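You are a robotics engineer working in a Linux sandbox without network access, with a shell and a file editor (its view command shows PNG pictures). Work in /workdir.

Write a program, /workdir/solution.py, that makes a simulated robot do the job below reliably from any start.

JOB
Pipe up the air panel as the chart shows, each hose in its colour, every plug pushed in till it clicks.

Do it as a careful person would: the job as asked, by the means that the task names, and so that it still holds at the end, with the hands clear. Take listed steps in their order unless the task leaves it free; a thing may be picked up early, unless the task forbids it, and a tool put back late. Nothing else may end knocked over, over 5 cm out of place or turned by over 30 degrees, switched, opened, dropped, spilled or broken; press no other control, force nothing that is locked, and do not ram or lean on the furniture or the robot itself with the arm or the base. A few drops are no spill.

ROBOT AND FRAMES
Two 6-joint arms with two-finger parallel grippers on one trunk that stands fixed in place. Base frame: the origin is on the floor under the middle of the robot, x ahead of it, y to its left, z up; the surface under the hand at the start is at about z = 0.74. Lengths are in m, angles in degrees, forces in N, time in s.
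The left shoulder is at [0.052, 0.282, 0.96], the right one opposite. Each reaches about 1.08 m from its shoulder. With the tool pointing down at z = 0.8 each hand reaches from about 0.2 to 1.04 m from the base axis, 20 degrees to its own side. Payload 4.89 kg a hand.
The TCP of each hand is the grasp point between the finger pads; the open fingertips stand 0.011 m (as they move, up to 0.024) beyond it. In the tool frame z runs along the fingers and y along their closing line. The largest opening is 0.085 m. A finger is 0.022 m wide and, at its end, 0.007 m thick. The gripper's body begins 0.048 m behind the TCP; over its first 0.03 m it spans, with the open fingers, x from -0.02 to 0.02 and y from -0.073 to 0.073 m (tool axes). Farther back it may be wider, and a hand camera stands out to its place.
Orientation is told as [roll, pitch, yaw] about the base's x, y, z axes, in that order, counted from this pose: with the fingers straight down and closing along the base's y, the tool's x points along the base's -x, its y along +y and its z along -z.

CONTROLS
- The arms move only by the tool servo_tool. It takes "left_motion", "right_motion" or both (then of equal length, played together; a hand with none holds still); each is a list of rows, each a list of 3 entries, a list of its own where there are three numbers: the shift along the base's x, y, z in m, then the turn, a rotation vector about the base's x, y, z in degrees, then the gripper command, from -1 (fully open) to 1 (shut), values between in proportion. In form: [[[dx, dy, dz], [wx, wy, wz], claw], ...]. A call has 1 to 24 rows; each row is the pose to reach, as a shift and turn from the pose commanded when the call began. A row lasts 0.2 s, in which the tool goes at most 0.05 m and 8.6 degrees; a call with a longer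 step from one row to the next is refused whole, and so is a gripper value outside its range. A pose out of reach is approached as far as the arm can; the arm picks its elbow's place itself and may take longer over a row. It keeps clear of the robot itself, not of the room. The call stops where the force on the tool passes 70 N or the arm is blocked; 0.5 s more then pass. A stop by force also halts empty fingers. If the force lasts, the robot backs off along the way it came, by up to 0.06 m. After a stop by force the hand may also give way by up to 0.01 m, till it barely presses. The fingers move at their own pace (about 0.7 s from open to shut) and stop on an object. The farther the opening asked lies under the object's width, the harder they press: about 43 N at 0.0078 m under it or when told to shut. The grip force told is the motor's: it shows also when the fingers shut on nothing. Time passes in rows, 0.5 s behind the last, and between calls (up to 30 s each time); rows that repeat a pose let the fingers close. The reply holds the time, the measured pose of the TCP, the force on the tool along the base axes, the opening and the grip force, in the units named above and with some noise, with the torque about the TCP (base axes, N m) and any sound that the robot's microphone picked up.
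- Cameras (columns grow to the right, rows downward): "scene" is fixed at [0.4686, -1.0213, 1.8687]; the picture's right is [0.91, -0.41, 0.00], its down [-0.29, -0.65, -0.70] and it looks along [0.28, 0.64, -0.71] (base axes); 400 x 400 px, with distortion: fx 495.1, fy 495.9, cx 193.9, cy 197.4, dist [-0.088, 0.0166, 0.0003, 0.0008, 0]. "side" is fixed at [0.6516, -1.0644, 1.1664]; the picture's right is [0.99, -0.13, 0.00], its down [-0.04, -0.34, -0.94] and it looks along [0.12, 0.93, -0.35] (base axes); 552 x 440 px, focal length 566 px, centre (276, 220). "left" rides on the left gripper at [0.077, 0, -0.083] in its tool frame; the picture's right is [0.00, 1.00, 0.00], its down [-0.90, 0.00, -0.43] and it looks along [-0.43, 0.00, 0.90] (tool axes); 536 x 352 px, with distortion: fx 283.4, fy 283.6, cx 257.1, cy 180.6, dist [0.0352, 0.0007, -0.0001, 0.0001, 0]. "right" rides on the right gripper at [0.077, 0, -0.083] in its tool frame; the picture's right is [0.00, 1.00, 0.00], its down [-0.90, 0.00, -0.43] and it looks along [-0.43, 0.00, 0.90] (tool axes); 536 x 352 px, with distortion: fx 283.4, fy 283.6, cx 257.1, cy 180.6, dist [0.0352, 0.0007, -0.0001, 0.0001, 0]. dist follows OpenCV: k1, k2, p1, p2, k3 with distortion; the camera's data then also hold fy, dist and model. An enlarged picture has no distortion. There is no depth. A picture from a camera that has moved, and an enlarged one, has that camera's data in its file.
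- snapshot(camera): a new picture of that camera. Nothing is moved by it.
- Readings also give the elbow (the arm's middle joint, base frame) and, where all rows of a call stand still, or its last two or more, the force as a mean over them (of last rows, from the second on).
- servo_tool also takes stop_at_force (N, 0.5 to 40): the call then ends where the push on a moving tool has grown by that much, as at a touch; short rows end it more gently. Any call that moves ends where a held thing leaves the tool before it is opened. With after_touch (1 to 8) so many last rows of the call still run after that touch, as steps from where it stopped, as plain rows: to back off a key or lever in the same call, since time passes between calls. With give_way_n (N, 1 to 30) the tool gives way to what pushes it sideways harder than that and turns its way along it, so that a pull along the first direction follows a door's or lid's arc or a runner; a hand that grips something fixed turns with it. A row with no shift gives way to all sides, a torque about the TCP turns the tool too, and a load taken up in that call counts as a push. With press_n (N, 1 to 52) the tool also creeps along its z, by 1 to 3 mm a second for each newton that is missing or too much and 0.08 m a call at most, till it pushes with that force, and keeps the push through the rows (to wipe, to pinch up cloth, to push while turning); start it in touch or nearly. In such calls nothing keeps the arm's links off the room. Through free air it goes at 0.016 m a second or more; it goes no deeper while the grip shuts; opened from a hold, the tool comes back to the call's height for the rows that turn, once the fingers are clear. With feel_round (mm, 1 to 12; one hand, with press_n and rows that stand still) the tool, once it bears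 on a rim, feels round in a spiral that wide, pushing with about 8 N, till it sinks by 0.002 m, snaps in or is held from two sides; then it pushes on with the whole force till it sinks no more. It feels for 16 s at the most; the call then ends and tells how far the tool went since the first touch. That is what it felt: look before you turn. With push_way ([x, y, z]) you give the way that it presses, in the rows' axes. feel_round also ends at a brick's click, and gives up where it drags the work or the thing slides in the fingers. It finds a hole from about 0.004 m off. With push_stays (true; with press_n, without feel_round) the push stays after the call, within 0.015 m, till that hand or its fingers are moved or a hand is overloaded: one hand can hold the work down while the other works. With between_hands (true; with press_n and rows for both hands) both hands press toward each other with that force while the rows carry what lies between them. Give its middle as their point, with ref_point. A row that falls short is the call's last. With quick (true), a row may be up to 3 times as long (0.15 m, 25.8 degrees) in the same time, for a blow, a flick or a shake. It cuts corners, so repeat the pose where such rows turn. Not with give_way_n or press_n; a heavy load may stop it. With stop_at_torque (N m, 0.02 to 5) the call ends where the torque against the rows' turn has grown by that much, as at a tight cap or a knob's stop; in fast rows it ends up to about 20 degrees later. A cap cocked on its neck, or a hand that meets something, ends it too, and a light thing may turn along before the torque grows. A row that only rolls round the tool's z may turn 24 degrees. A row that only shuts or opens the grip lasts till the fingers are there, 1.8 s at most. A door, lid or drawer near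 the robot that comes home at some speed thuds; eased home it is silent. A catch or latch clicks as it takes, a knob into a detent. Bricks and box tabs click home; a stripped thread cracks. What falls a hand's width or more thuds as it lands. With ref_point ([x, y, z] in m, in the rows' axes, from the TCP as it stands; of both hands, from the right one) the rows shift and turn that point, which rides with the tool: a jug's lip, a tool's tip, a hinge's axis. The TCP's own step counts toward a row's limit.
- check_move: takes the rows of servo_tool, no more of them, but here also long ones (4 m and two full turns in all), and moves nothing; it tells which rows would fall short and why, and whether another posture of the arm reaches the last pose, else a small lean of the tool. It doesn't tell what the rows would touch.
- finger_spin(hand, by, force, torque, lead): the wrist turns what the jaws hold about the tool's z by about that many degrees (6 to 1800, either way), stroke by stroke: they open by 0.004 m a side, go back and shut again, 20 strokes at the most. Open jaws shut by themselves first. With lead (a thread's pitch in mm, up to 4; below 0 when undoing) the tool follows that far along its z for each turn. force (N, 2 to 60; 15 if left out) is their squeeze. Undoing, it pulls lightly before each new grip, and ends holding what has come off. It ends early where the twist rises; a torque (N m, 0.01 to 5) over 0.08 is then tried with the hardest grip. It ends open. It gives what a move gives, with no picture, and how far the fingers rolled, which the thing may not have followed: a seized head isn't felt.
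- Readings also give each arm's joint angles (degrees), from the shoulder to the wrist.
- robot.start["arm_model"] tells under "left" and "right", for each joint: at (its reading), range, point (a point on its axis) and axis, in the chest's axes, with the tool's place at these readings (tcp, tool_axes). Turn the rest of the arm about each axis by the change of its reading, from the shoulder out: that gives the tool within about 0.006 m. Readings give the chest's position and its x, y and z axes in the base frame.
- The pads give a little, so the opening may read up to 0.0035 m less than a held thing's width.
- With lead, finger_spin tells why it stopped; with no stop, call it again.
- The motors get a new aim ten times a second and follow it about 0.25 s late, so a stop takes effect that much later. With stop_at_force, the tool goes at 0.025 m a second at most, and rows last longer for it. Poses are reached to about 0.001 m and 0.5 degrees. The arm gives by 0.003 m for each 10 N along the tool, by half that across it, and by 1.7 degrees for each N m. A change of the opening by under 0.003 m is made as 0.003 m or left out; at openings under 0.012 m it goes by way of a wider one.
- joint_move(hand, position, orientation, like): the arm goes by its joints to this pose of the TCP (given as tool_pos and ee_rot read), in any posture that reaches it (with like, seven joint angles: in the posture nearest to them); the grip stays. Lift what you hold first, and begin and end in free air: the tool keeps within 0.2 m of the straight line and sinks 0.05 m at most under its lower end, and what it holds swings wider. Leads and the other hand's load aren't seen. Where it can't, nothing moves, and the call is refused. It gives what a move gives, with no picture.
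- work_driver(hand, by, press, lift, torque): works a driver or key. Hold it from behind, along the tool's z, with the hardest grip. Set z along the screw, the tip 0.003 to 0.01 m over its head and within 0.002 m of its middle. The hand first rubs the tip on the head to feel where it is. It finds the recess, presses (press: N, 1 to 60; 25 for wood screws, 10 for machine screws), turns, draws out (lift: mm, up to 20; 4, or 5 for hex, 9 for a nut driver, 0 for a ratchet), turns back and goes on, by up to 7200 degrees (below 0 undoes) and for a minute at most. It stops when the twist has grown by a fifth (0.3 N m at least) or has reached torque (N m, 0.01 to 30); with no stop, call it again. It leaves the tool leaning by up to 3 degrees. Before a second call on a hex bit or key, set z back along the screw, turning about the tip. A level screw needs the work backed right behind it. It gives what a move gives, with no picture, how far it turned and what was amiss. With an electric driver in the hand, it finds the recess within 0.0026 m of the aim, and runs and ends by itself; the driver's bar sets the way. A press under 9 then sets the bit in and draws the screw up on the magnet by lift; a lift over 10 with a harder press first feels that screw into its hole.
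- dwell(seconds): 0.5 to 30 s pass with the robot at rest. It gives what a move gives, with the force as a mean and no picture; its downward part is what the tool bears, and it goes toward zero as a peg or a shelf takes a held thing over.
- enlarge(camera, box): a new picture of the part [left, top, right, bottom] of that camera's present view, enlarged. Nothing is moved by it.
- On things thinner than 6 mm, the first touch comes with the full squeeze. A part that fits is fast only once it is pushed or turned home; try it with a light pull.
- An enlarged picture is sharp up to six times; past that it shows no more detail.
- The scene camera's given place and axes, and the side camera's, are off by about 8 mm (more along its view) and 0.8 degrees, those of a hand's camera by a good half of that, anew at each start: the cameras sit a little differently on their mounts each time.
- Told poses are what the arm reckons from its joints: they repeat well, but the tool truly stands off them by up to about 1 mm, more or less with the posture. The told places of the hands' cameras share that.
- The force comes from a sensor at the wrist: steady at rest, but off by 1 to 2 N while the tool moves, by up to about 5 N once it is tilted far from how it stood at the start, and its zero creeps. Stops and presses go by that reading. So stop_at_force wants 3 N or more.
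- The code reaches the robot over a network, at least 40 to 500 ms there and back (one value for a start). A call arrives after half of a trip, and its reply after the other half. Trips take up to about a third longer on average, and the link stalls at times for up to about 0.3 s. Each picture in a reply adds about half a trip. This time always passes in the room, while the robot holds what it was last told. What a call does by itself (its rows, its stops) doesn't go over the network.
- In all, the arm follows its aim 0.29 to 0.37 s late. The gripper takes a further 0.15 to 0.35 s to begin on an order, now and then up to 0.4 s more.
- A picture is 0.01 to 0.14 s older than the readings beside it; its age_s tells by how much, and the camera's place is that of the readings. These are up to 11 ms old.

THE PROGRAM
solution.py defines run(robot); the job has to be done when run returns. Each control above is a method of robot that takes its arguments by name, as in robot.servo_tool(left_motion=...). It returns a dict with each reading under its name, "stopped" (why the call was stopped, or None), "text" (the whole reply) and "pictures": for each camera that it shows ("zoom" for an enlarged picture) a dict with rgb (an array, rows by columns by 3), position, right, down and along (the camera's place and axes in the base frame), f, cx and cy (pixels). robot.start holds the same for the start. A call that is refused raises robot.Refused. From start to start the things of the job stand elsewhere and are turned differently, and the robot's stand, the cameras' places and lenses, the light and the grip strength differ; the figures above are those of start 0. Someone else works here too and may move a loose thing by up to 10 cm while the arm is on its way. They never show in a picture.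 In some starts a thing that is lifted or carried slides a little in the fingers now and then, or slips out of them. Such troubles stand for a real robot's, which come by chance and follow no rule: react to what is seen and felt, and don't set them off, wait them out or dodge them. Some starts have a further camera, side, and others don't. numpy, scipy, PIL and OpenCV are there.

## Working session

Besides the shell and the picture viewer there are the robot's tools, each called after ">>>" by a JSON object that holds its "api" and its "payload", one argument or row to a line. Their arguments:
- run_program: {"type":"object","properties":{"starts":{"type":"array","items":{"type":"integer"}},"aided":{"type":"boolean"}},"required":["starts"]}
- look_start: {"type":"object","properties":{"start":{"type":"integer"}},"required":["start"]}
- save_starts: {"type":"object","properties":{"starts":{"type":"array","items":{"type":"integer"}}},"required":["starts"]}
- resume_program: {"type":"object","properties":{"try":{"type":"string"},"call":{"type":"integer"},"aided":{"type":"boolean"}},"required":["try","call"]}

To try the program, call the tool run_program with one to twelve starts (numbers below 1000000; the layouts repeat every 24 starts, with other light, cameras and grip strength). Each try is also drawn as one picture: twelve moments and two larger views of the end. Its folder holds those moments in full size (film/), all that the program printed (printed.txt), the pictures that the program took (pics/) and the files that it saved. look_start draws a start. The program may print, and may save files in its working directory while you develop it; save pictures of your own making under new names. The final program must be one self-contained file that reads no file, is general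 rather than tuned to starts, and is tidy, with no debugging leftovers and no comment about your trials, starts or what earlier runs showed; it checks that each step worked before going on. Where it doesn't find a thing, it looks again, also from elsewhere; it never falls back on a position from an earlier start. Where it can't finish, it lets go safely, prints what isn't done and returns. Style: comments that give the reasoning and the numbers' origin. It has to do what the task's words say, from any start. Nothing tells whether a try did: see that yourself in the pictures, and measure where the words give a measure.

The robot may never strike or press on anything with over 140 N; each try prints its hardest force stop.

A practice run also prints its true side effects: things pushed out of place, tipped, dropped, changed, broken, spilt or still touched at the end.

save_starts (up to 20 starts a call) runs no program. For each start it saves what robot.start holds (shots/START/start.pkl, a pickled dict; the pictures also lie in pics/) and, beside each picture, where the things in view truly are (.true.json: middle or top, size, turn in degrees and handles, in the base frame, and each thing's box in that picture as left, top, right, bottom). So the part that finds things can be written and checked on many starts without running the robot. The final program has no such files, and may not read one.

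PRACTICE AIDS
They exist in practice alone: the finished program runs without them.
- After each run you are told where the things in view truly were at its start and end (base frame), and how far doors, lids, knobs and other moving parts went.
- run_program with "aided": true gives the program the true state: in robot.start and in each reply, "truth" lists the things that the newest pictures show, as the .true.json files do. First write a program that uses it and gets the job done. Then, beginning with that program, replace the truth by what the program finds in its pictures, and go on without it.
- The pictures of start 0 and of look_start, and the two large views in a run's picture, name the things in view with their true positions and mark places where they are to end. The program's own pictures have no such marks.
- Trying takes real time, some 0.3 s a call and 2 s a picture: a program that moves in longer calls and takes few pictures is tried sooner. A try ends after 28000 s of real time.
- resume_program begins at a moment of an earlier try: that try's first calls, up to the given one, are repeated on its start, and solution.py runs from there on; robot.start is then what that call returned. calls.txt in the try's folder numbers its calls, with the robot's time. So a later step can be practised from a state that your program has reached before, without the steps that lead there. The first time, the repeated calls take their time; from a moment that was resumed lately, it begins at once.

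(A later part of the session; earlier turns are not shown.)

```bash
cd /workdir && cat src/p2*.py
```

```text
# ---------------------------------------------------------------------------------------------
# Finding the panel, and calibrating a hand camera on it
# ---------------------------------------------------------------------------------------------

def sample(image, pixels):
    """An image's values at any array of pixel positions; 0 outside it."""
    flat = np.clip(pixels, -9, 9999).reshape(-1, 2).astype(np.float32)
    block = np.resize(flat, (len(flat) // 256 + 1, 256, 2))     # remap wants a picture's shape
    values = cv2.remap(image, block, None, cv2.INTER_LINEAR).reshape(-1, *image.shape[2:])
    return values[:len(flat)].reshape(pixels.shape[:-1] + image.shape[2:])


def circle(count):
    angles = np.arange(count) * 2 * np.pi / count
    return np.stack([np.cos(angles), np.sin(angles), 0 * angles], 1)


class Panel:
    """Where the panel stands: its origin on the bench and its yaw."""

    def __init__(self, origin, yaw):
        self.origin, self.yaw = np.array(origin, float), yaw
        self.axes = turn(UP, yaw)
        self.bench = self.origin[2]

    def at(self, u, v, height=0.0):
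        return self.origin + self.axes @ [u, v, height]

    def local(self, points):
        return (np.asarray(points) - self.origin) @ self.axes

    def port(self, key):
        """The middle of a port's mouth."""
        return self.at(*PORTS[key], PORT_H)

    def floor(self, points):
        """Height of what a loose thing rests on at these points: the plate or the bench."""
        u, v, _ = np.moveaxis(self.local(points), -1, 0)
        on_plate = (u > PLATE[0]) & (u < PLATE[1]) & (v > PLATE[2]) & (v < PLATE[3])
        return self.bench + PLATE_H * on_plate


def find_panel(view):
    """The panel from the pattern of its rings, or None if too few of them show."""
    corners = view.at_height(view.size * np.array([[0, 0], [0, 1], [1, 0], [1, 1]]), BENCH_Z + PORT_H)
    low, high = np.clip([corners.min(0), corners.max(0)], [0.2, -1, 0], [1.2, 1, 1])
    x, y = np.meshgrid(np.arange(low[0], high[0], 0.001), np.arange(low[1], high[1], 0.001), indexing="ij")
    grid = np.stack([x, y, np.full_like(x, BENCH_Z + PORT_H)], -1)
    blue = sample(view.blueness(), view.project(grid))
    # On this millimetre plan a ring is blue all round at 5 mm from its middle, and not at 15 mm.
    ring, beyond = (np.sort([np.roll(blue, np.round(r * d[:2]).astype(int), (0, 1))
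                             for d in circle(12)], axis=0) for r in (5, 15))
    score = cv2.GaussianBlur(ring[2] - beyond[-2], (0, 0), 1.5)
    peaks = (score > 12) & (score == cv2.dilate(score, np.ones((21, 21))))
    rings = grid[peaks][np.argsort(-score[peaks])[:20]] @ [1, 1j, 0]
    ports = np.array(list(PORTS.values())) @ [1, 1j]
    best, most = None, 5
    for a, b in itertools.combinations(rings, 2):
        for p, q in itertools.permutations(ports, 2):
            # The uncalibrated camera may misjudge sizes by 5 %; the panel faces the robot.
            spin = (b - a) / (q - p)
            if abs(q - p) > 0.08 and abs(abs(spin) - 1) < 0.06 and spin.real > 0.5:
                origin = (a + b - (p + q) * spin) / 2
                gaps = np.abs(origin + ports[:, None] * spin - rings).min(1)
                hits = np.clip(1.2 - gaps / 0.008, 0, 1).sum()
                if hits > most:
                    best = Panel([origin.real, origin.imag, BENCH_Z], np.angle(spin, deg=True))
                    most = hits
    return best


def find_mouth(view, guess, within):
    """The middle of the port's mouth that lies within so far of guess, or None if it is hidden.

    It goes by the ring's inner edge, 4.1 mm from the middle, where white turns blue. That edge
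    lies flat in the ring's top, so unlike the outline it is a true circle from any side.
    """
    if not view.shows(guess, RING_R * view.scale(guess)):
        return None
    blue = view.blueness()
    spokes = circle(24)
    steps = np.arange(-within, within + 1e-6, 0.0005)
    tries = guess + np.array([[dx, dy, 0] for dx in steps for dy in steps])
    inner, outer = (sample(blue, view.project(tries[:, None] + r * spokes)) for r in (0.0028, 0.0057))
    contrast = np.quantile(outer - inner, 0.3, axis=1)
    if contrast.max() < 20:
        return None
    middle = tries[contrast.argmax()]
    radii = np.linspace(0.0024, 0.0060, 37)
    for _ in range(3):
        profile = sample(blue, view.project(middle + spokes[:, None] * radii[:, None]))
        rise = np.clip(np.diff(profile), 0, None) ** 2 + 1e-9
        edge = rise @ (radii[1:] + radii[:-1]) / 2 / rise.sum(1)
        clear = profile[:, -5:].mean(1) - profile[:, :5].mean(1) > 0.5 * contrast.max()
        if clear.sum() < 17:
            return None
        terms = (spokes + UP)[clear]
        fit = np.linalg.lstsq(terms, edge[clear], rcond=None)[0]
        middle = middle + fit * [1, 1, 0]
    round_enough = np.std(terms @ fit - edge[clear]) < 0.0003 and abs(fit[2] - 0.0041) < 0.0007
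    return middle if round_enough else None


def calibrate(sightings, panel):
    """Fit the camera mount's error and the panel's place to sightings (picture, port, pixel).

    Returns the mount's fix, the panel, and the typical miss in m.
    """
    def misses(x):
        fitted = Panel(x[6:9], x[9])
        views = {id(picture): View(picture, x[:6]) for picture, _, _ in sightings}
        return np.array([(views[id(picture)].project(fitted.port(key)) - pixel)
                         / views[id(picture)].scale(fitted.port(key)) for picture, key, pixel in sightings])

    def residuals(x):
        # Told poses are true to a few tenths of a millimetre; mounts to 5 mm and half a degree.
        return np.concatenate([misses(x).ravel() / 0.0003, x[:3] / 0.005, x[3:6] / 0.009])

    first = np.concatenate([np.zeros(6), panel.origin, [panel.yaw]])
    x = least_squares(residuals, first, loss="soft_l1", f_scale=2, x_scale=[0.001] * 9 + [0.1]).x
    return x[:6], Panel(x[6:9], x[9]), np.median(np.linalg.norm(misses(x), axis=1))


# ---------------------------------------------------------------------------------------------
# Reading the chart
# ---------------------------------------------------------------------------------------------

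class Chart:
    """Where the chart stands: the middle of its lower edge and its yaw.

    It is an A3 board that leans back, and shows the panel from above with the front edge down.
    """
    WIDTH, HEIGHT, LEAN = 0.424, 0.303, 30
    # Each port's dot on the board: off it, to the left of the middle, up from the lower edge.
    DOTS = np.array([[0, 0.731 * v, 0.099 + 1.045 * u] for u, v in PORTS.values()])

    def __init__(self, origin, yaw):
        self.origin, self.yaw = np.array(origin, float), yaw
        self.axes = turn(UP, yaw) @ turn([0, 1, 0], self.LEAN)

    def at(self, points):
        return self.origin + np.asarray(points) @ self.axes.T

    def outline(self):
        half = self.WIDTH / 2
        return self.at([[0, -half, 0], [0, half, 0], [0, half, self.HEIGHT], [0, -half, self.HEIGHT]])


def coloured_lines(view):
    """Each thin coloured stroke in the picture: its colour and the pixels of its two ends."""
    lines = []
    for colour in HUES:
        # Taking off the local ground keeps a colour cast on the paper from counting.
        stroke = cv2.morphologyEx(view.tint(colour, allow_glare=False), cv2.MORPH_TOPHAT, np.ones((17, 17))) > 0.17
        for contour in cv2.findContours(stroke.astype(np.uint8), cv2.RETR_EXTERNAL, cv2.CHAIN_APPROX_NONE)[0]:
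            hull = cv2.convexHull(contour)[:, 0].astype(float)
            spans = dist(hull[:, None], hull)
            if spans.max() > 0.035 * view.focal[0] and cv2.contourArea(contour) > 8:
                lines.append((colour, hull[list(np.unravel_index(spans.argmax(), spans.shape))]))
    return lines


def read_chart(view, bench):
    """The chart and its list of (colour, port, port); None unless every port has its line."""
    lines = coloured_lines(view)
    if len(lines) < len(PORTS) // 2:
        return None
    ends = np.concatenate([pixels for _, pixels in lines])
    canvas = np.ones(view.rgb.shape[:2], np.uint8)
    canvas[ends[:, 1].astype(int), ends[:, 0].astype(int)] = 0
    nearness = np.clip(1 - cv2.distanceTransform(canvas, cv2.DIST_L2, 3) / (0.035 * view.focal[0]), 0, 1)
    places = np.array([[x, y, bench] for x in np.arange(0.8, 1.45, 0.012) for y in np.arange(-0.6, 0.6, 0.012)])
    guesses = []
    for yaw in range(-45, 46, 5):
        score = sample(nearness, view.project(places[:, None] + Chart([0, 0, 0], yaw).at(Chart.DOTS))).sum(1)
        guesses.append((score.max(), *places[score.argmax(), :2], yaw))

    def misses(x):
        """From each dot to each end of a line, in m on the board."""
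        dots = Chart([x[0], x[1], bench], x[2]).at(Chart.DOTS)
        return (view.project(dots)[:, None] - ends) / view.scale(dots)[:, None, None]

    def residuals(x):
        offsets = misses(x)
        return offsets[np.arange(len(offsets)), np.linalg.norm(offsets, axis=2).argmin(1)].ravel()

    x = least_squares(residuals, max(guesses)[1:], loss="soft_l1", f_scale=0.004, x_scale=[0.01, 0.01, 3]).x
    gaps = np.linalg.norm(misses(x), axis=2).T.reshape(len(lines), 2, -1)
    keys = list(PORTS)
    # Dots are 31 mm apart at the least, so an end within 13 mm of one is beyond doubt.
    wiring = [(colour, *(keys[k] for k in gap.argmin(1)))
              for (colour, _), gap in zip(lines, gaps) if gap.min(1).max() < 0.013]
    if sorted(key for _, *pair in wiring for key in pair) != sorted(keys):
        return None
    return Chart([x[0], x[1], bench], x[2]), wiring


# ---------------------------------------------------------------------------------------------
# Finding and measuring plugs
# ---------------------------------------------------------------------------------------------

class Plug:
    """A plug's pose. The columns of axes run to the stem's tip, to a corner and to a flat."""
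    RIM = BODY_R * circle(6)[:, [2, 0, 1]]
    FRONT = RIM + [BODY_HALF, 0, 0]
    SHOULDER = RIM - [BODY_HALF - CHAMFER, 0, 0]
    BACK = RIM * (1 - CHAMFER / BODY_R) - [BODY_HALF, 0, 0]
    CORNERS = np.concatenate([FRONT, SHOULDER, BACK])

    def __init__(self, colour, centre, axes):
        self.colour, self.centre, self.axes = colour, np.array(centre, float), axes
        self.axis = axes[:, 0]

    @classmethod
    def lying(cls, colour, centre, azimuth):
        return cls(colour, centre, turn(UP, azimuth))

    def at(self, points):
        return self.centre + np.asarray(points) @ self.axes.T

    def tip(self):
        return self.centre + TIP * self.axis

    def nudged(self, change):
        """Shifted along and turned about its own axes by these six numbers."""
        spin = Rotation.from_rotvec(change[3:], degrees=True).as_matrix()
        return Plug(self.colour, self.at(change[:3]), self.axes @ spin)

    def carried(self, start, end):
        """Where it gets to in a hand that goes from pose start to pose end."""
        spin = end[1] @ start[1].T
        return Plug(self.colour, end[0] + spin @ (self.centre - start[0]), spin @ self.axes)

    def edges(self, eye, held):
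        """The edges that show from eye, in its own axes, as pieces of about 6 mm.

        The body's outline is left out for a held plug, since it sinks into the pads there.
        """
        eye = (eye - self.centre) @ self.axes
        facing = unit(self.RIM + np.roll(self.RIM, -1, 0)) @ eye > BODY_FLAT + 0.15 * np.linalg.norm(eye)
        pieces = []
        for k in range(6):
            if (facing[k] and facing[k - 1]) or ((facing[k] or facing[k - 1]) and not held):
                pieces += [self.RIM[k] + [[x, 0, 0], [x + 0.007, 0, 0]] for x in (-0.010, -0.003, 0.004)]
            if facing[k]:
                pieces += [np.array([[0.9, 0.1], [0.1, 0.9]]) @ ring[[k, (k + 1) % 6]]
                           for ring in (self.FRONT, self.SHOULDER, self.BACK)]
        toward = unit(eye * [0, 1, 1])
        aside = np.cross([1, 0, 0], toward)
        for profile in (STEM, FERRULE):
            for sign in (1, -1):
                flank = [[x, 0, 0] + sign * r * aside for x, r in profile]
                pieces += list(zip(flank, flank[1:]))
            # The two ends lie on the axis, deeper than the body's faces, so they tell the pitch
            # best and count twice.
            x, r = profile[-1]
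            nearer = 1 if x < 0 else np.sign(x - eye[0])
            pieces += [[x, 0, 0] + 0.9 * r * (nearer * toward + np.outer(span, aside))
                       for span in ((-0.6, 0), (0, 0.6))]
        return np.array(pieces)

    def pitch(self):
        """How far the stem points below level."""
        return np.degrees(np.arcsin(-self.axis[2]))

    def flipped(self):
        return self.nudged([0, 0, 0, 0, 0, 180])


def covered(view, points, border=0.0):
    """The part of the picture that the hull of these points covers, with a border in m."""
    canvas = np.zeros(view.rgb.shape[:2], np.uint8)
    pixels = np.clip(view.project(points), -3000, 3000)
    hull = cv2.convexHull(pixels.round().astype(np.int32))
    cv2.fillConvexPoly(canvas, hull, 1)
    if border:
        cv2.polylines(canvas, [hull], True, 1, int(np.clip(2 * border * np.median(view.scale(points)), 1, 250)))
    return canvas > 0


def silhouette(view, plug, within):
    """The corners of the patch of a plug's colour that lies within so far of where it is
    thought to be, or None if there is no such patch."""
    corners = plug.at(plug.CORNERS)
    patch = view.mask(plug.colour) * covered(view, corners, within)
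    disc = cv2.getStructuringElement(cv2.MORPH_ELLIPSE, (int(0.0035 * view.scale(plug.centre)) * 2 + 1,) * 2)
    # Opening wipes out hoses; growing the rest back gives the body its corners again.
    core = cv2.morphologyEx(cv2.morphologyEx(patch, cv2.MORPH_CLOSE, np.ones((3, 3))), cv2.MORPH_OPEN, disc)
    count, labels = cv2.connectedComponents(core)
    if count < 2:
        return None
    inside = np.bincount(labels[covered(view, corners, 0.002)], minlength=count)[1:]
    # A hose that lies across the body cuts its patch in two.
    own = (inside == inside.max()) | (inside > 0.8 * np.bincount(labels.ravel())[1:])
    body = cv2.dilate(np.append(0, own).astype(np.uint8)[labels], disc[::2, ::2]) * patch
    return cv2.convexHull(cv2.findNonZero(body))[:, 0]


def fit_outline(views, plug, spread, within):
    """Fit a plug to its silhouettes in one or more views.

    spread tells how far each of the six numbers of Plug.nudged may be off. Returns the plug and
    the typical miss in m, which is infinite if a view has no such patch.
    """
    hulls = [silhouette(view, plug, within) for view in views]
    if any(hull is None for hull in hulls):
        return plug, np.inf
    ways = circle(32)[:, :2].T
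    extents = [(hull @ ways).max(0) for hull in hulls]
    scale = views[0].scale(plug.centre)

    def misses(x):
        # The seventh number is how far blur has swollen the patch.
< truncated lines 316-321 >
...ambda x: np.concatenate([np.arcsinh(misses(x) / noise), x]), np.zeros(7)).x
    return plug.nudged(x[:6] * spread), np.mean(np.abs(misses(x)))


def hose_behind(view, plug):
    """How much more hose shows behind the ferrule than beyond the stem: about 0.6 if the plug
    is the right way round. The hose leaves the ferrule straight and may bend away soon after."""
    def shown(sign):
        fans = [plug.at([[sign * d, k * (d - 0.016), 0] for k in np.linspace(-0.3, 0.3, 7)])
                for d in (0.025, 0.027, 0.029, 0.032, 0.036, 0.040)]
        return sample(view.loose(plug.colour), view.project(fans)).max(1).mean()

    return shown(-1) - shown(1)


def pinpoint(views, guess, sight):
    """The whole pose of a loose plug from two close views, or None if it doesn't show.

    guess took it to lie flat on the bench, so it may be anywhere up the line of sight.
    """
    steps = np.arange(-0.024, 0.025, 0.002)
    aside = np.array([[x, y, 0] for x in steps for y in steps])
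    rises = np.arange(-0.008, 0.08, 0.002)
    tries = guess.centre + aside[:, None] + np.outer(rises, sight / sight[2])
    # Under this blur a body's middle keeps 0.8 of its colour and a hose 0.3.
    fill = np.min([sample(cv2.GaussianBlur(view.mask(guess.colour).astype(np.float32), (0, 0),
                                           0.005 * view.scale(guess.centre)), view.project(tries))
                   for view in views], axis=0)
    best = (fill - 2 * np.linalg.norm(aside, axis=1)[:, None]).argmax()
    if fill.flat[best] < 0.5:
        return None
    flat = Plug.lying(guess.colour, tries.reshape(-1, 3)[best], azimuth_of(guess.axis))
    spread = np.array([0.01, 0.01, 0.01, 12, 25, 30])
    fits = [fit_outline(views, flat.nudged([0, 0, 0, 0, pitch, 0]), spread, 0.006) for pitch in (0, 30, -30, 60, -60)]
    plug, miss = fit_outline(views, min(fits, key=lambda fit: fit[1])[0], spread, 0.003)
    behind = np.mean([hose_behind(view, plug) for view in views])
    note('pinpoint', plug.centre, round(azimuth_of(plug.axis)), round(plug.pitch(), 1), 'miss', round(miss * 1000, 2), 'behind', round(behind, 2), 'fill', round(fill.flat[best], 2))  #DBG
    if miss > 0.0011:
        return None
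    return plug.flipped() if behind < -0.1 else plug


def match_edges(view, pieces, placed, mean, cover, spread):
    """The numbers that lay a model's edges on the picture's, the share of the edges that then
    show, and a score to compare searches by.

    pieces are straight edges; placed(points, tries) puts the model's points into the room, once
    for each row of numbers. The search starts from a normal cloud (mean, cover) and holds the
    numbers to about spread from 0. Neighbouring edges are only a millimetre apart, so the cloud
    is drawn together round its best rows, rather than one guess pulled to the nearest edges.
    """
    # The square root lifts edges in the shade to the strength of those in the sun.
    image = np.sqrt(view.rgb.astype(np.float32) + 10)
    spots = (pieces[:, :1] + np.linspace(0, 1, 7)[:, None] * (pieces[:, 1:] - pieces[:, :1])).reshape(-1, 3)
    first = placed(spots, mean[None])[0]
    scale = np.mean(view.scale(first))
    drawn = view.project(first).reshape(len(pieces), 7, 2)
    across = unit(drawn[:, -1] - drawn[:, 0]) @ [[0, 1], [-1, 0]]

    def strength(slopes, tries, aside=0.0):
        pixels = view.project(placed(spots, tries)).reshape(len(tries), *drawn.shape) + aside * across[:, None]
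        rise = sum(sample(slope, pixels).mean(2) * across[:, [k]] for k, slope in enumerate(slopes))
        return np.linalg.norm(rise, axis=2) * max(1, 0.00013 * scale)

    dice = np.random.default_rng(0)
    for blur in np.geomspace(0.00025, 0.00009, 20):
        slopes = np.gradient(cv2.GaussianBlur(image, (0, 0), max(0.7, blur * scale)), axis=(1, 0))
        tries = dice.multivariate_normal(mean, cover, 700, method="eigh")
        score = 4 * np.log1p(strength(slopes, tries) / 0.06).sum(1) - 0.5 * np.sum((tries / spread) ** 2, axis=1)
        steps = tries[np.argsort(-score)[:40]] - mean
        mean, cover = mean + steps.mean(0), 0.15 * cover + 0.85 * steps.T @ steps / len(steps)
    beside = max(2.5, 0.0004 * scale)
    before, on, after = (strength(slopes, mean[None], d)[0] for d in (-beside, 0, beside))
    return mean, np.mean(on > 0.02 + 1.1 * np.maximum(before, after)), score.max()


def fit_edges(view, plug, prior, spread, held, slack=0.0005):
    """Refine a plug that is right to about slack across the line of sight; returns it with
    match_edges' share and score."""
    def placed(points, tries):
        spin = Rotation.from_rotvec(tries[:, 3:], degrees=True).as_matrix()
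        return prior.at(points @ spin.transpose(0, 2, 1) + tries[:, None, :3])

    mean = np.concatenate([plug.centre - prior.centre, turn_between(prior.axes, plug.axes)]).reshape(2, 3) @ prior.axes
    # An outline leaves the distance, the roll and the pitch open, and fixes the rest well.
    sight = np.concatenate([unit(plug.centre - view.position) @ prior.axes, np.zeros(3)])
    cover = np.diag([slack, slack, slack, 5, 5, 1.5]) ** 2 + np.outer(sight, sight) * 0.002**2
    change, *quality = match_edges(view, plug.edges(view.position, held), placed, mean.ravel(), cover, spread)
    return prior.nudged(change), *quality


def fit_held(view, prior):
    """The plug between the pads, near prior, and the share of its edges that show.

    It may have slid or swung in the pads' plane, so the search starts from its outline at
    several pitches. In deep shade the outline may be lost, so it starts from prior as well.
    """
    spread = np.array([0.005, 0.002, 0.003, 8, 10, 1.5])
    closing = unit(view.axes[:, 0])
    fits = [fit_edges(view, prior, prior, spread, True, 0.001)]
    for swings in ((0, 11, -11), (24, -24, 38, -38)):
        for swing in swings:
            first = Plug(prior.colour, prior.centre, turn(closing, swing) @ prior.axes)
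            outline, miss = fit_outline([view], first, spread * [1, 1, 1, 0.1, 0.1, 0.5], 0.010)
            if miss < np.inf:
                fits.append(fit_edges(view, outline, prior, spread, True))
        plug, share, _ = max(fits, key=lambda fit: fit[2])
        if share > 0.65 and angle_between(plug.axis, prior.axis) < 14:
            break
    # Shut fingers with nothing between them have enough straight edges to pass for half a plug.
    coloured = np.sum(view.tint(plug.colour) * covered(view, plug.at(plug.CORNERS)))
    return plug, share * (coloured > 0.12 * np.sum(covered(view, plug.at(plug.CORNERS))))


def ring_edges(view, mouth):
    """The edges of a port's ring that show, from the middle of its mouth: those on the camera's
    side, and those that a plug in it would hide."""
    toward = unit((view.position - mouth) * [1, 1, 0])
    rim = circle(16) @ np.stack([toward, np.cross(UP, toward), UP]) * RING_R / np.cos(np.pi / 16) ** 0.67
    top = np.stack([rim, np.roll(rim, -1, 0)], 1)
    near = top.mean(1) @ toward > 0.3 * RING_R
    flanks = [sign * RING_R * np.cross(UP, toward) - np.outer(span, UP)
              for sign in (1, -1) for span in ((0.0003, RING_H / 2), (RING_H / 2, RING_H - 0.0003))]
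    return np.concatenate([top[near], top[near] - UP * RING_H, flanks]), top[~near]


def fit_ring(view, guess):
    """The middle of a port's mouth from close by, and the share of the ring's edges that show.

    The ring's size in the picture gives its distance, as the plug's gives the plug's, so what
    error is left in the camera's place is the same for both and drops out.
    """
    shift, share, _ = match_edges(view, np.concatenate(ring_edges(view, guess)),
                                  lambda points, tries: guess + points + tries[:, None],
                                  np.zeros(3), np.eye(3) * 0.0012**2, np.full(3, 0.0012))
    return guess + shift, share


def fit_seated(view, mouth, colour):
    """How far the body of the plug in a port stands off the ring, to about 0.4 mm in a flat
    view; infinite if no plug of this colour shows there. Ring and plug are fitted as one, so the
    camera's error drops out."""
    def placed(points, tries):
        # The numbers are the shift of both, then the plug's lift and its roll.
        spin = Rotation.from_rotvec(np.radians(tries[:, [4]]) * UP).as_matrix()
        moved = points @ spin.transpose(0, 2, 1) + tries[:, None, [3]] * UP
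        return mouth + tries[:, None, :3] + np.where(points[:, [2]] > 1e-6, moved, points)

    # A hose behind the port fills a third of the body's width at the most.
    aside = unit(np.cross(view.position - mouth, UP))
    body = [mouth + z * UP + y * aside for z in np.linspace(0.011, 0.022, 6) for y in (-0.005, -0.002, 0.002, 0.005)]
    if np.mean(sample(view.tint(colour), view.project(body)) > 0.25) < 0.6:
        return np.inf
    fits = []
    for roll, lift in [(roll, lift) for roll in (0, 20, 40) for lift in (0, 0.003)] + [(15, 0.007)]:
        plug = Plug(colour, (BODY_HALF + 1e-5) * UP, frame(level(roll), -UP))
        pieces = plug.at(plug.edges(view.position - mouth, held=False))
        pieces = np.concatenate([pieces[pieces[:, :, 2].min(1) > 0], ring_edges(view, mouth)[0]])
        numbers, _, score = match_edges(view, pieces, placed, np.array([0, 0, 0, lift, 0]),
                                        np.diag([0.0008, 0.0008, 0.0008, 0.001, 7]) ** 2,
                                        np.array([0.001, 0.001, 0.001, 0.005, 15]))
        fits.append((score / len(pieces), numbers[3]))
    return max(fits)[1]


def find_lying(view, panel):
    """The plugs that lie in view, each with its doubt (0 to 9), and points of the loose hoses
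    by colour."""
    rim = view.size * np.array([[a, b] for a in (0, 0.5, 1) for b in (0, 0.5, 1)])
    rim = view.at_height(rim, panel.bench)
    low, high = np.clip([rim.min(0), rim.max(0)], view.position - 0.45, view.position + 0.45)
    x, y = np.meshgrid(np.arange(low[0], high[0], 0.001), np.arange(low[1], high[1], 0.001), indexing="ij")
    grid = np.stack([x, y, x], -1)
    grid[..., 2] = panel.floor(grid) + BODY_FLAT
    pixels = view.project(grid)
    # On this millimetre plan a body fills 22 by 12 cells, and its colour ends short of 38 by 22.
    cells = np.mgrid[-24:25, -24:25]
    templates = {}
    for azimuth in range(0, 180, 15):
        along, aside = (np.abs(np.tensordot(level(a)[:2], cells, 1)) for a in (azimuth, azimuth + 90))
        parts = [(along < 11) & (aside < 6), (along < 12) & (aside > 10.5) & (aside < 14),
                 (along > 17.5) & (along < 21) & (aside < 7)]
        templates[azimuth] = sum(w * part / part.sum() for w, part in zip((1, -0.6, -0.6), parts))
    plugs, hoses = [], {}
    for colour in HUES:
        plan = sample(view.mask(colour).astype(np.float32), pixels)
        hoses[colour] = grid[::2, ::2][plan[::2, ::2] > 0.5] - UP * (BODY_FLAT - HOSE_R)
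        scores = np.array([cv2.filter2D(plan, -1, t, borderType=cv2.BORDER_CONSTANT) for t in templates.values()])
        score = cv2.GaussianBlur(scores.max(0), (0, 0), 1.5)
        for i, j in np.argwhere((score > 0.5) & (score == cv2.dilate(score, np.ones((19, 19))))):
            plug = Plug.lying(colour, grid[i, j], list(templates)[scores[:, i, j].argmax()])
            plug, miss = fit_outline([view], plug, [0.004, 0.004, 0.001, 3, 2, 15], 0.004)
            if miss > 0.002 or not view.shows(plug.at(plug.CORNERS)).all():
                continue
            behind = hose_behind(view, plug)
            plug = plug.flipped() if behind < 0 else plug
            # A plug in plain view scores over 0.9, a bend of hose near the camera up to 0.7.
            plug.doubt = 20 * max(0.85 - score[i, j], 0) + 2 * (abs(behind) < 0.2 or miss > 0.0013)
            plug.score = score[i, j]  #DBG
            if all(dist(plug.centre, other.centre) > 0.008 for other in plugs):
                plugs.append(plug)
    return plugs, hoses


def joined(view, colour, start, end):
    """Whether a hose runs from one point to the other. Gaps as long as a ferrule are bridged."""
    reach = int(0.007 * view.scale(start)) * 2 + 1
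    strokes = cv2.dilate((view.tint(colour) > 0.28).astype(np.uint8),
                         cv2.getStructuringElement(cv2.MORPH_ELLIPSE, (reach, reach)))
    labels = cv2.connectedComponents(strokes)[1]
    near = [set(labels[covered(view, point + 0.001 * circle(4), 0.006)]) - {0} for point in (start, end)]
    return bool(near[0] & near[1])


def trace_hose(views, colour, start, step):
    """Follow a hose that leaves start upward through views from three places. Returns points a
    step apart, as far as it is plainly seen.

    Many guesses grow side by side, each bending no tighter than the hose can, and those that
    lie on its colour in all the views live on. So it is followed behind things and across itself.
    """
    images = [cv2.GaussianBlur(view.tint(colour), (0, 0), 0.0012 * view.scale(start)) for view in views]
    dice = np.random.default_rng(0)
    paths, ways, totals, shown = start[None, None], UP[None], np.zeros(1), np.ones((1, 1))
    for _ in range(int(HOSE_LEN / step)):
        parents = np.repeat(np.arange(len(paths)), 12000 // len(paths))
        bent = unit(ways[parents] + dice.normal(0, step / 0.03, (len(parents), 3)))
        points = paths[parents, -1] + step * bent
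        tints = np.array([sample(image, view.project(points)) for image, view in zip(images, views)])
        totals = totals[parents] + np.log(tints + 0.06).mean(0) - 0.8 * dist(bent, ways[parents]) ** 2
        order = np.argsort(-totals)
        # One guess to each 2 mm cell keeps them from all being the same.
        kept = order[np.sort(np.unique((points[order] / 0.002).round(), axis=0, return_index=True)[1])[:400]]
        paths = np.concatenate([paths[parents[kept]], points[kept, None]], 1)
        shown = np.column_stack([shown[parents[kept]], tints.min(0)[kept] > 0.2])
        ways, totals = bent[kept], totals[kept]
    # It counts as lost where four points running are not seen.
    lost = np.append(np.convolve(shown[0], np.ones(4), "valid") == 0, True).argmax()
    note('trace', ''.join('#' if s else '.' for s in shown[0]), lost)  #DBG
    return paths[0, :lost + 1]


def hide_fixed(view, panel, chart, filled):
    """Mark where colour in the picture belongs to the chart, the panel or a seated plug."""
    def hide(colour, points):
        if view.shows(points, -30).any():
            view.hidden[colour] = view.hidden[colour] | covered(view, points, 0.002)

    if chart:
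        view.hidden = dict.fromkeys(HUES, covered(view, chart.outline(), 0.003))
    for key in PORTS:
        rim = panel.port(key) + RING_R * circle(8)
        hide("blue", np.concatenate([rim, rim - RING_H * UP]))
        if key in filled:
            hide(filled[key], np.concatenate([rim, rim + 2 * BODY_HALF * UP]))
    for box in BRIGHT_FIXTURES:
        hide("orange", np.array([panel.at(*c) for c in itertools.product(box[:2], box[2:4], (0.012, box[4]))]))
    return view
```

```bash
cd /workdir && cat src/p3.py src/p4.py
```

```text
# ---------------------------------------------------------------------------------------------
# One arm: its moves, its fingers and its camera
# ---------------------------------------------------------------------------------------------

class Arm:
    ROW_SHIFT, ROW_TURN = 0.048, 8.2    # just under what one row may do
    FULL_OPENING = 0.085

    def __init__(self, robot, name):
        self.robot, self.name = robot, name
        self.side = 1 if name == "left" else -1
        self.linkage = Linkage(robot.start, name)
        self.reading = robot.start
        self.aim = self.pose()
        self.opening = self.FULL_OPENING
        self.fix = np.zeros(6)
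        self.lens = robot.start["pictures"][name]
        told, (p, axes) = View(self.lens), self.pose()
        self.mount = axes.T @ (told.position - p), axes.T @ told.axes

    def pose(self):
        rolled = Rotation.from_euler("xyz", self.reading[self.name + "_ee_rot"], degrees=True)
        return np.array(self.reading[self.name + "_tool_pos"]), rolled.as_matrix() @ slanted(0, 0)

    def joints(self):
        return np.delete(self.reading[self.name + "_joint angles"], 2)

    def width(self):
        return self.reading[self.name + "_width"]

    def force(self):
        return np.array(self.reading.get(self.name + "_mean force", self.reading[self.name + "_force"]))

    def heard(self):
        return str(self.reading.get("heard", ""))

    def call(self, control, **arguments):
        try:
            return getattr(self.robot, control)(**arguments)
        except self.robot.Refused as refusal:
            raise Setback(f"{control} was refused: {refusal}") from refusal

    def servo(self, poses, **options):
        """One call of servo_tool through these poses; tells why it stopped, or None."""
        claw = float(np.clip(1 - 2 * self.opening / self.FULL_OPENING, -1, 1))
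        rows = [[(p - self.aim[0]).tolist(), turn_between(self.aim[1], axes).tolist(), claw]
                for p, axes in poses]
        self.reading = self.call("servo_tool", **{self.name + "_motion": rows}, **options)
        stopped = self.reading["stopped"]
        # Rows count from the pose last commanded, which a stop or a press sets to where the tool is.
        self.aim = self.pose() if stopped or "press_n" in options else poses[-1]
        log(self, len(rows), options)  #DBG
        return stopped

    def follow(self, way, pace=1.0, **options):
        """Go through the poses of a way, cut into rows; tells why it stopped, or None."""
        def length(a, b):
            return max(dist(a[0], b[0]) / self.ROW_SHIFT,
                       np.linalg.norm(turn_between(a[1], b[1])) / self.ROW_TURN) / pace

        way = [self.aim] + list(way)
        marks = np.cumsum([0] + [length(a, b) + 1e-6 for a, b in zip(way, way[1:])])
        poses = []
        for at in np.linspace(0, marks[-1], int(marks[-1]) + 2)[1:]:
            k = min(np.searchsorted(marks, at), len(way) - 1)
            poses.append(blend(way[k - 1], way[k], (at - marks[k - 1]) / (marks[k] - marks[k - 1])))
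        for part in np.array_split(np.arange(len(poses)), (len(poses) + 23) // 24):
            stopped = self.servo([poses[k] for k in part], **options)
            if stopped:
                return stopped
        return None

    def go(self, way, pace=1.0):
        """Like follow, for a way that should be free: any stop is a setback."""
        stopped = self.follow(way, pace)
        if stopped:
            raise Setback(f"the {self.name} arm was stopped: {stopped}")
        if dist(self.pose()[0], self.aim[0]) > 0.0025:
            self.aim = self.pose()

    def grip(self, opening):
        self.opening = opening
        self.servo([self.aim])

    def camera(self, pose=None):
        """A view without a new picture: where the camera is, or would be at this pose."""
        p, axes = pose or self.pose()
        right, down, along = (axes @ self.mount[1]).T
        told = dict(self.lens, position=p + axes @ self.mount[0], right=right, down=down, along=along)
        return View(told, self.fix)

    def facing(self, axes, target, distance):
        """The pose with these axes that has the target in the part of the picture that is free
        of fingers, 14 degrees above its middle."""
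        sight = self.mount[1] @ [0, -np.sin(np.radians(14)), np.cos(np.radians(14))]
        return target - axes @ (self.mount[0] + sight * distance), axes

    def look(self, points, border=0.0):
        """An enlarged picture that holds these points with a border round them."""
        camera = self.camera()
        points = np.atleast_2d(points)
        pixels, pad = camera.project(points), border * camera.scale(points)[:, None]
        low, high = (pixels - pad).min(0), (pixels + pad).max(0)
        low, high = np.clip(low, 0, camera.size), np.clip(high, 0, camera.size)
        # The box gets the picture's shape; past six times an enlargement shows no more.
        half = camera.size * np.clip(np.max((high - low) / camera.size), 1 / 6, 1) / 2
        middle = np.clip((low + high) / 2, half, camera.size - half)
        box = np.concatenate([middle - half, middle + half]).round().astype(int).tolist()
        reply = self.call("enlarge", camera=self.name, box=box)
        view = View(reply["pictures"]["zoom"], self.fix)
        keep(self, view, reply)  #DBG
        return view

    def snapshot(self):
        reply = self.call("snapshot", camera=self.name)
        view = View(reply["pictures"][self.name], self.fix)
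        keep(self, view, reply)  #DBG
        return view


# ---------------------------------------------------------------------------------------------
# Keeping clear of things, and choosing a grasp
# ---------------------------------------------------------------------------------------------

PAD_HALF = 0.011    # half a finger's width, given with the robot
PAD_END = 0.024     # how far the nearly shut fingertips stand beyond the TCP, likewise
PAD_THICK = 0.007
ARCH_H = 0.21       # how high a fitted hose may stand over the bench


def hand_spheres(opening):
    """Spheres (x, y, z, radius; tool axes) that fill the hand, sized from pictures of it."""
    def link(start, end, count, half_width):
        return [(x, y, z, 0.007) for y, z in np.linspace(start, end, count)
                for x in (0.007 - half_width, half_width - 0.007)]

    half = opening / 2
    # Each finger hangs on two links, which swing back by 13 mm as it opens from 25 mm to the full.
    back = 0.013 * np.clip((opening - 0.025) / 0.06, 0, 1)
    joint, knuckle = (half + 0.026, -0.027 - back), (0.060, -0.070 - 1.3 * back)
    finger = [(x, half + PAD_THICK / 2, z - back, 0.004) for x in (-0.007, 0.007) for z in (0.020, 0.012, 0.004, -0.004)]
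    finger += link((half + 0.0075, -back), (half + 0.016, -0.017 - back), 3, 0.0135)
    finger += link(joint, knuckle, 5, 0.0135) + link((half + 0.008, -0.021 - back), (0.013, -0.065), 4, 0.0195)
    finger += [(0, 0.040, -0.085, 0.020)]
    body = [(0, 0, z, 0.042) for z in (-0.10, -0.13, -0.16)] + [(0, 0, z, 0.05) for z in (-0.19, -0.24)]
    camera = [(0.084, 0, -0.098, 0.024), (0.055, 0, -0.120, 0.015), (-0.043, 0, -0.106, 0.022)]
    return np.concatenate([finger, np.array(finger) * [1, -1, 1, 1], body, camera])


def box_gap(points, low, high):
    """Distance from points to boxes; below 0 inside."""
    out = np.maximum(low - points, points - high)
    return np.linalg.norm(np.maximum(out, 0), axis=-1) + np.minimum(out.max(-1), 0)


class Room:
    """What is known of the bench: the panel, the chart, and which ports hold which colour."""
    # Bench and plate count as this much lower, so that fingertips that just touch them have as
    # much clearance as is asked of everything else.
    SINK = 0.004

    def __init__(self):
        self.panel = self.chart = None
        self.filled = {}

    def gap(self, points, but=None):
        """Distance from each point to the nearest hard thing, leaving out the port but."""
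        if self.panel is None:
            return points[..., 2] - BENCH_Z - ARCH_H
        local = self.panel.local(points)
        boxes = np.array(FIXTURES + [PLATE + (PLATE_H - self.SINK,)])
        low = np.column_stack([boxes[:, 0], boxes[:, 2], -np.ones(len(boxes))])
        gaps = [local[..., 2] + self.SINK, box_gap(local[..., None, :], low, boxes[:, [1, 3, 4]]).min(-1)]
        for key, place in PORTS.items():
            if key != but:
                top = PORT_H + (BODY_HALF + TAIL if key in self.filled else 0)
                polar = np.stack([dist(local[..., :2], place), local[..., 2]], -1)
                gaps.append(box_gap(polar, -1, np.array([RING_R + 0.001, top])))
        if self.chart:
            # The board, with 0.15 behind it for its prop.
            half = Chart.WIDTH / 2
            gaps.append(box_gap((points - self.chart.origin) @ self.chart.axes,
                                np.array([0, -half, 0]), np.array([0.15, half, Chart.HEIGHT])))
        return np.min(gaps, axis=0)

    def arch_gap(self, points):
        """Distance from each point to the space that the fitted hoses may take up.

        An arch leans by up to 0.045, and one that stands on the front row alone may sag back as
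        far as the second row. The hand may brush one, but must not get in under it and lift.
        """
        gaps = [np.ones(points.shape[:-1])]
        for a, b in itertools.combinations(self.filled, 2):
            if a[0] == b[0] and self.filled[a] == self.filled[b]:
                low, high = np.sort([PORTS[a], PORTS[b]], axis=0) + [[-0.03, -0.045], [0.045, 0.045]]
                gaps.append(box_gap(self.panel.local(points), np.append(low, -1),
                                    np.array([max(high[0], 0.11), high[1], ARCH_H])))
        return np.min(gaps, axis=0)

    def clearance(self, arm, joints, opening, but=None):
        """For rows of joint angles, how near the arm and its hand come to anything hard, and how
        near to the fitted hoses."""
        tcp, axes, limb = arm.linkage.forward(joints)
        spheres = hand_spheres(opening)
        centres = np.concatenate([tcp[:, None] + spheres[:, :3] @ axes.transpose(0, 2, 1), limb], 1)
        radii = np.append(spheres[:, 3], [0.05] * limb.shape[1])
        return (self.gap(centres, but) - radii).min(1), (self.arch_gap(centres) - radii).min(1)

    def room_at(self, arm, pose, opening, spare=0.0, but=None):
        """The two clearances at a pose; -1 if the arm can't get there."""
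        joints = arm.linkage.inverse(pose, spare)
        return -np.ones(2) if joints is None else np.ravel(self.clearance(arm, joints, opening, but))

    def veiled(self, view):
        return hide_fixed(view, self.panel, self.chart, self.filled)


def between_pads(plug, width):
    """A plug (in tool axes) as jaws of this width must hold it: square to their closing line,
    and across its flats (13 mm) or its corners (15 mm)."""
    axis, closing = unit(plug.axis * [1, 0, 1]), np.array([0.0, 1.0, 0.0])
    axes = np.stack([axis, closing, np.cross(axis, closing)], 1) @ turn([1, 0, 0], 30 * (width < 0.0141))
    return Plug(plug.colour, plug.centre * [1, 0, 1], axes)


class Grasp:
    """A way to take a loose plug from its two sides.

    twist is the hand's azimuth from the way the hose leaves, and tilt the hand's as for a level
    plug. With little twist and the hand leaning back over the hose by about 45 degrees, the plug
    can go straight to its port. Any other grasp only serves to shift it. A plug that lies askew
    is turned by the closing jaws. play is the room beside each pad, and over keeps the
    fingertips higher.
    """

    def __init__(self, plug, floor, twist, tilt, play, over):
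        self.plug, self.twist, self.tilt = plug, twist, tilt
        skew = np.radians(abs((twist + 90) % 180 - 90))
        self.opening = 2 * (BODY_R * np.cos(skew) + BODY_HALF * np.sin(skew) + play)
        self.direct = abs(twist) <= 20 and tilt <= -32 and not over
        self.azimuth = azimuth_of(-plug.axis) + twist
        axes = slanted(self.azimuth, tilt)
        # The fingertips' lowest part goes beside the body's middle, 6 mm under its axis. For
        # plugging in it goes 4 mm farther back, so that no finger reaches past the body.
        p = 0.004 * self.direct * level(self.azimuth) - axes @ [PAD_HALF * np.clip(tilt / 45, -1, 1), 0, PAD_END]
        p[2] = over - 0.006 - self.lowest(axes)
        pitch = turn(np.cross(UP, plug.axis), plug.pitch())
        p, axes = plug.centre + pitch @ p, pitch @ axes
        p[2] = max(p[2], floor + 0.0005 - self.lowest(axes))
        self.pose, self.up = (p, axes), pitch @ UP

    @staticmethod
    def lowest(axes):
        return min((axes @ [x, 0, PAD_END])[2] for x in (-PAD_HALF, PAD_HALF))

    def backed(self, distance):
        return self.pose[0] + distance * self.up, self.pose[1]

    def caught(self, clutter, margin):
        """How many of these points the fingers would come down on or sweep up."""
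        x, y, z = ((clutter - self.pose[0]) @ self.pose[1]).T
        return np.sum((np.abs(x) < PAD_HALF + margin) & (z < PAD_END + margin)
                      & (np.abs(y) < self.opening / 2 + PAD_THICK + margin))


def clutter_round(plug, plugs, hoses):
    """Points on top of whatever else lies near a plug."""
    points = [np.zeros((0, 3))]
    for colour, hose in hoses.items():
        along, aside, _ = ((hose - plug.centre) @ plug.axes).T
        own = (np.abs(aside) < 0.013) & (along < 0.02) & (colour == plug.colour)
        points.append(hose[~own] + UP * HOSE_R)
    shape = [[x, y, 0.003] for x in np.linspace(-BODY_HALF, BODY_HALF, 7) for y in (-BODY_R, 0, BODY_R)]
    shape += [[x, 0, 0.003] for x in (-TAIL, -0.017, 0.018, TIP)]
    for other in plugs:
        if other.colour != plug.colour or dist(other.centre, plug.centre) > 0.013:
            points.append(Plug.lying(other.colour, other.centre, azimuth_of(other.axis)).at(shape))
    points = np.concatenate(points)
    return points[dist(points, plug.centre) < 0.06]


def best_grasp(arm, room, plug, clutter):
    """The cheapest grasp of a plug that the arm can make, and its cost; (inf, None) if none.

    Shifting a plug first costs 3; grazing a neighbour costs less than that, catching it more.
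    """
    # The fingertips come down a little behind the middle, which may be on the plate's edge.
    options, floor = [], room.panel.floor([plug.centre, plug.centre - 0.008 * plug.axis]).max()
    for twist, tilt, play, over in itertools.product(
            [t + flip for t in (0, 10, -10, 20, -20, 32, -32, 45, -45) for flip in (0, 180)],
            (-45, -40, -33, -20, 0, 15, 30), (0.005, 0.0025), (0, 2 * HOSE_R)):
        # Fingertips that stay over a neighbour hose only grip well if they stand upright.
        if not over or tilt == 0:
            grasp = Grasp(plug, floor, twist, tilt, play, over)
            cost = 0.04 * abs((twist + 90) % 180 - 90) + 0.5 * (play < 0.004) + 1.5 * (over > 0)
            cost += 0.06 * (tilt + 45) if grasp.direct else 3 + 0.01 * abs(tilt + 10)
            options.append((cost, grasp))
    best = np.inf, None
    for cost, grasp in sorted(options, key=lambda option: option[0]):
        if cost >= best[0]:
            break
        gap, arch_gap = np.min([room.room_at(arm, grasp.backed(d), grasp.opening, 1) for d in (0, 0.03)], axis=0)
        if gap > 0.003:
            cost += 100 * max(-0.025 - arch_gap, 0)
            hit, near = grasp.caught(clutter, 0), grasp.caught(clutter, 0.0015)
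            cost += 4 * min(hit / 3, 1) + 0.1 * hit + 0.7 * min(near / 3, 1)
            cost += 0.5 * (arm.linkage.inverse(grasp.pose, 4) is None)
            best = min(best, (cost, grasp), key=lambda option: option[0])
    return best
```

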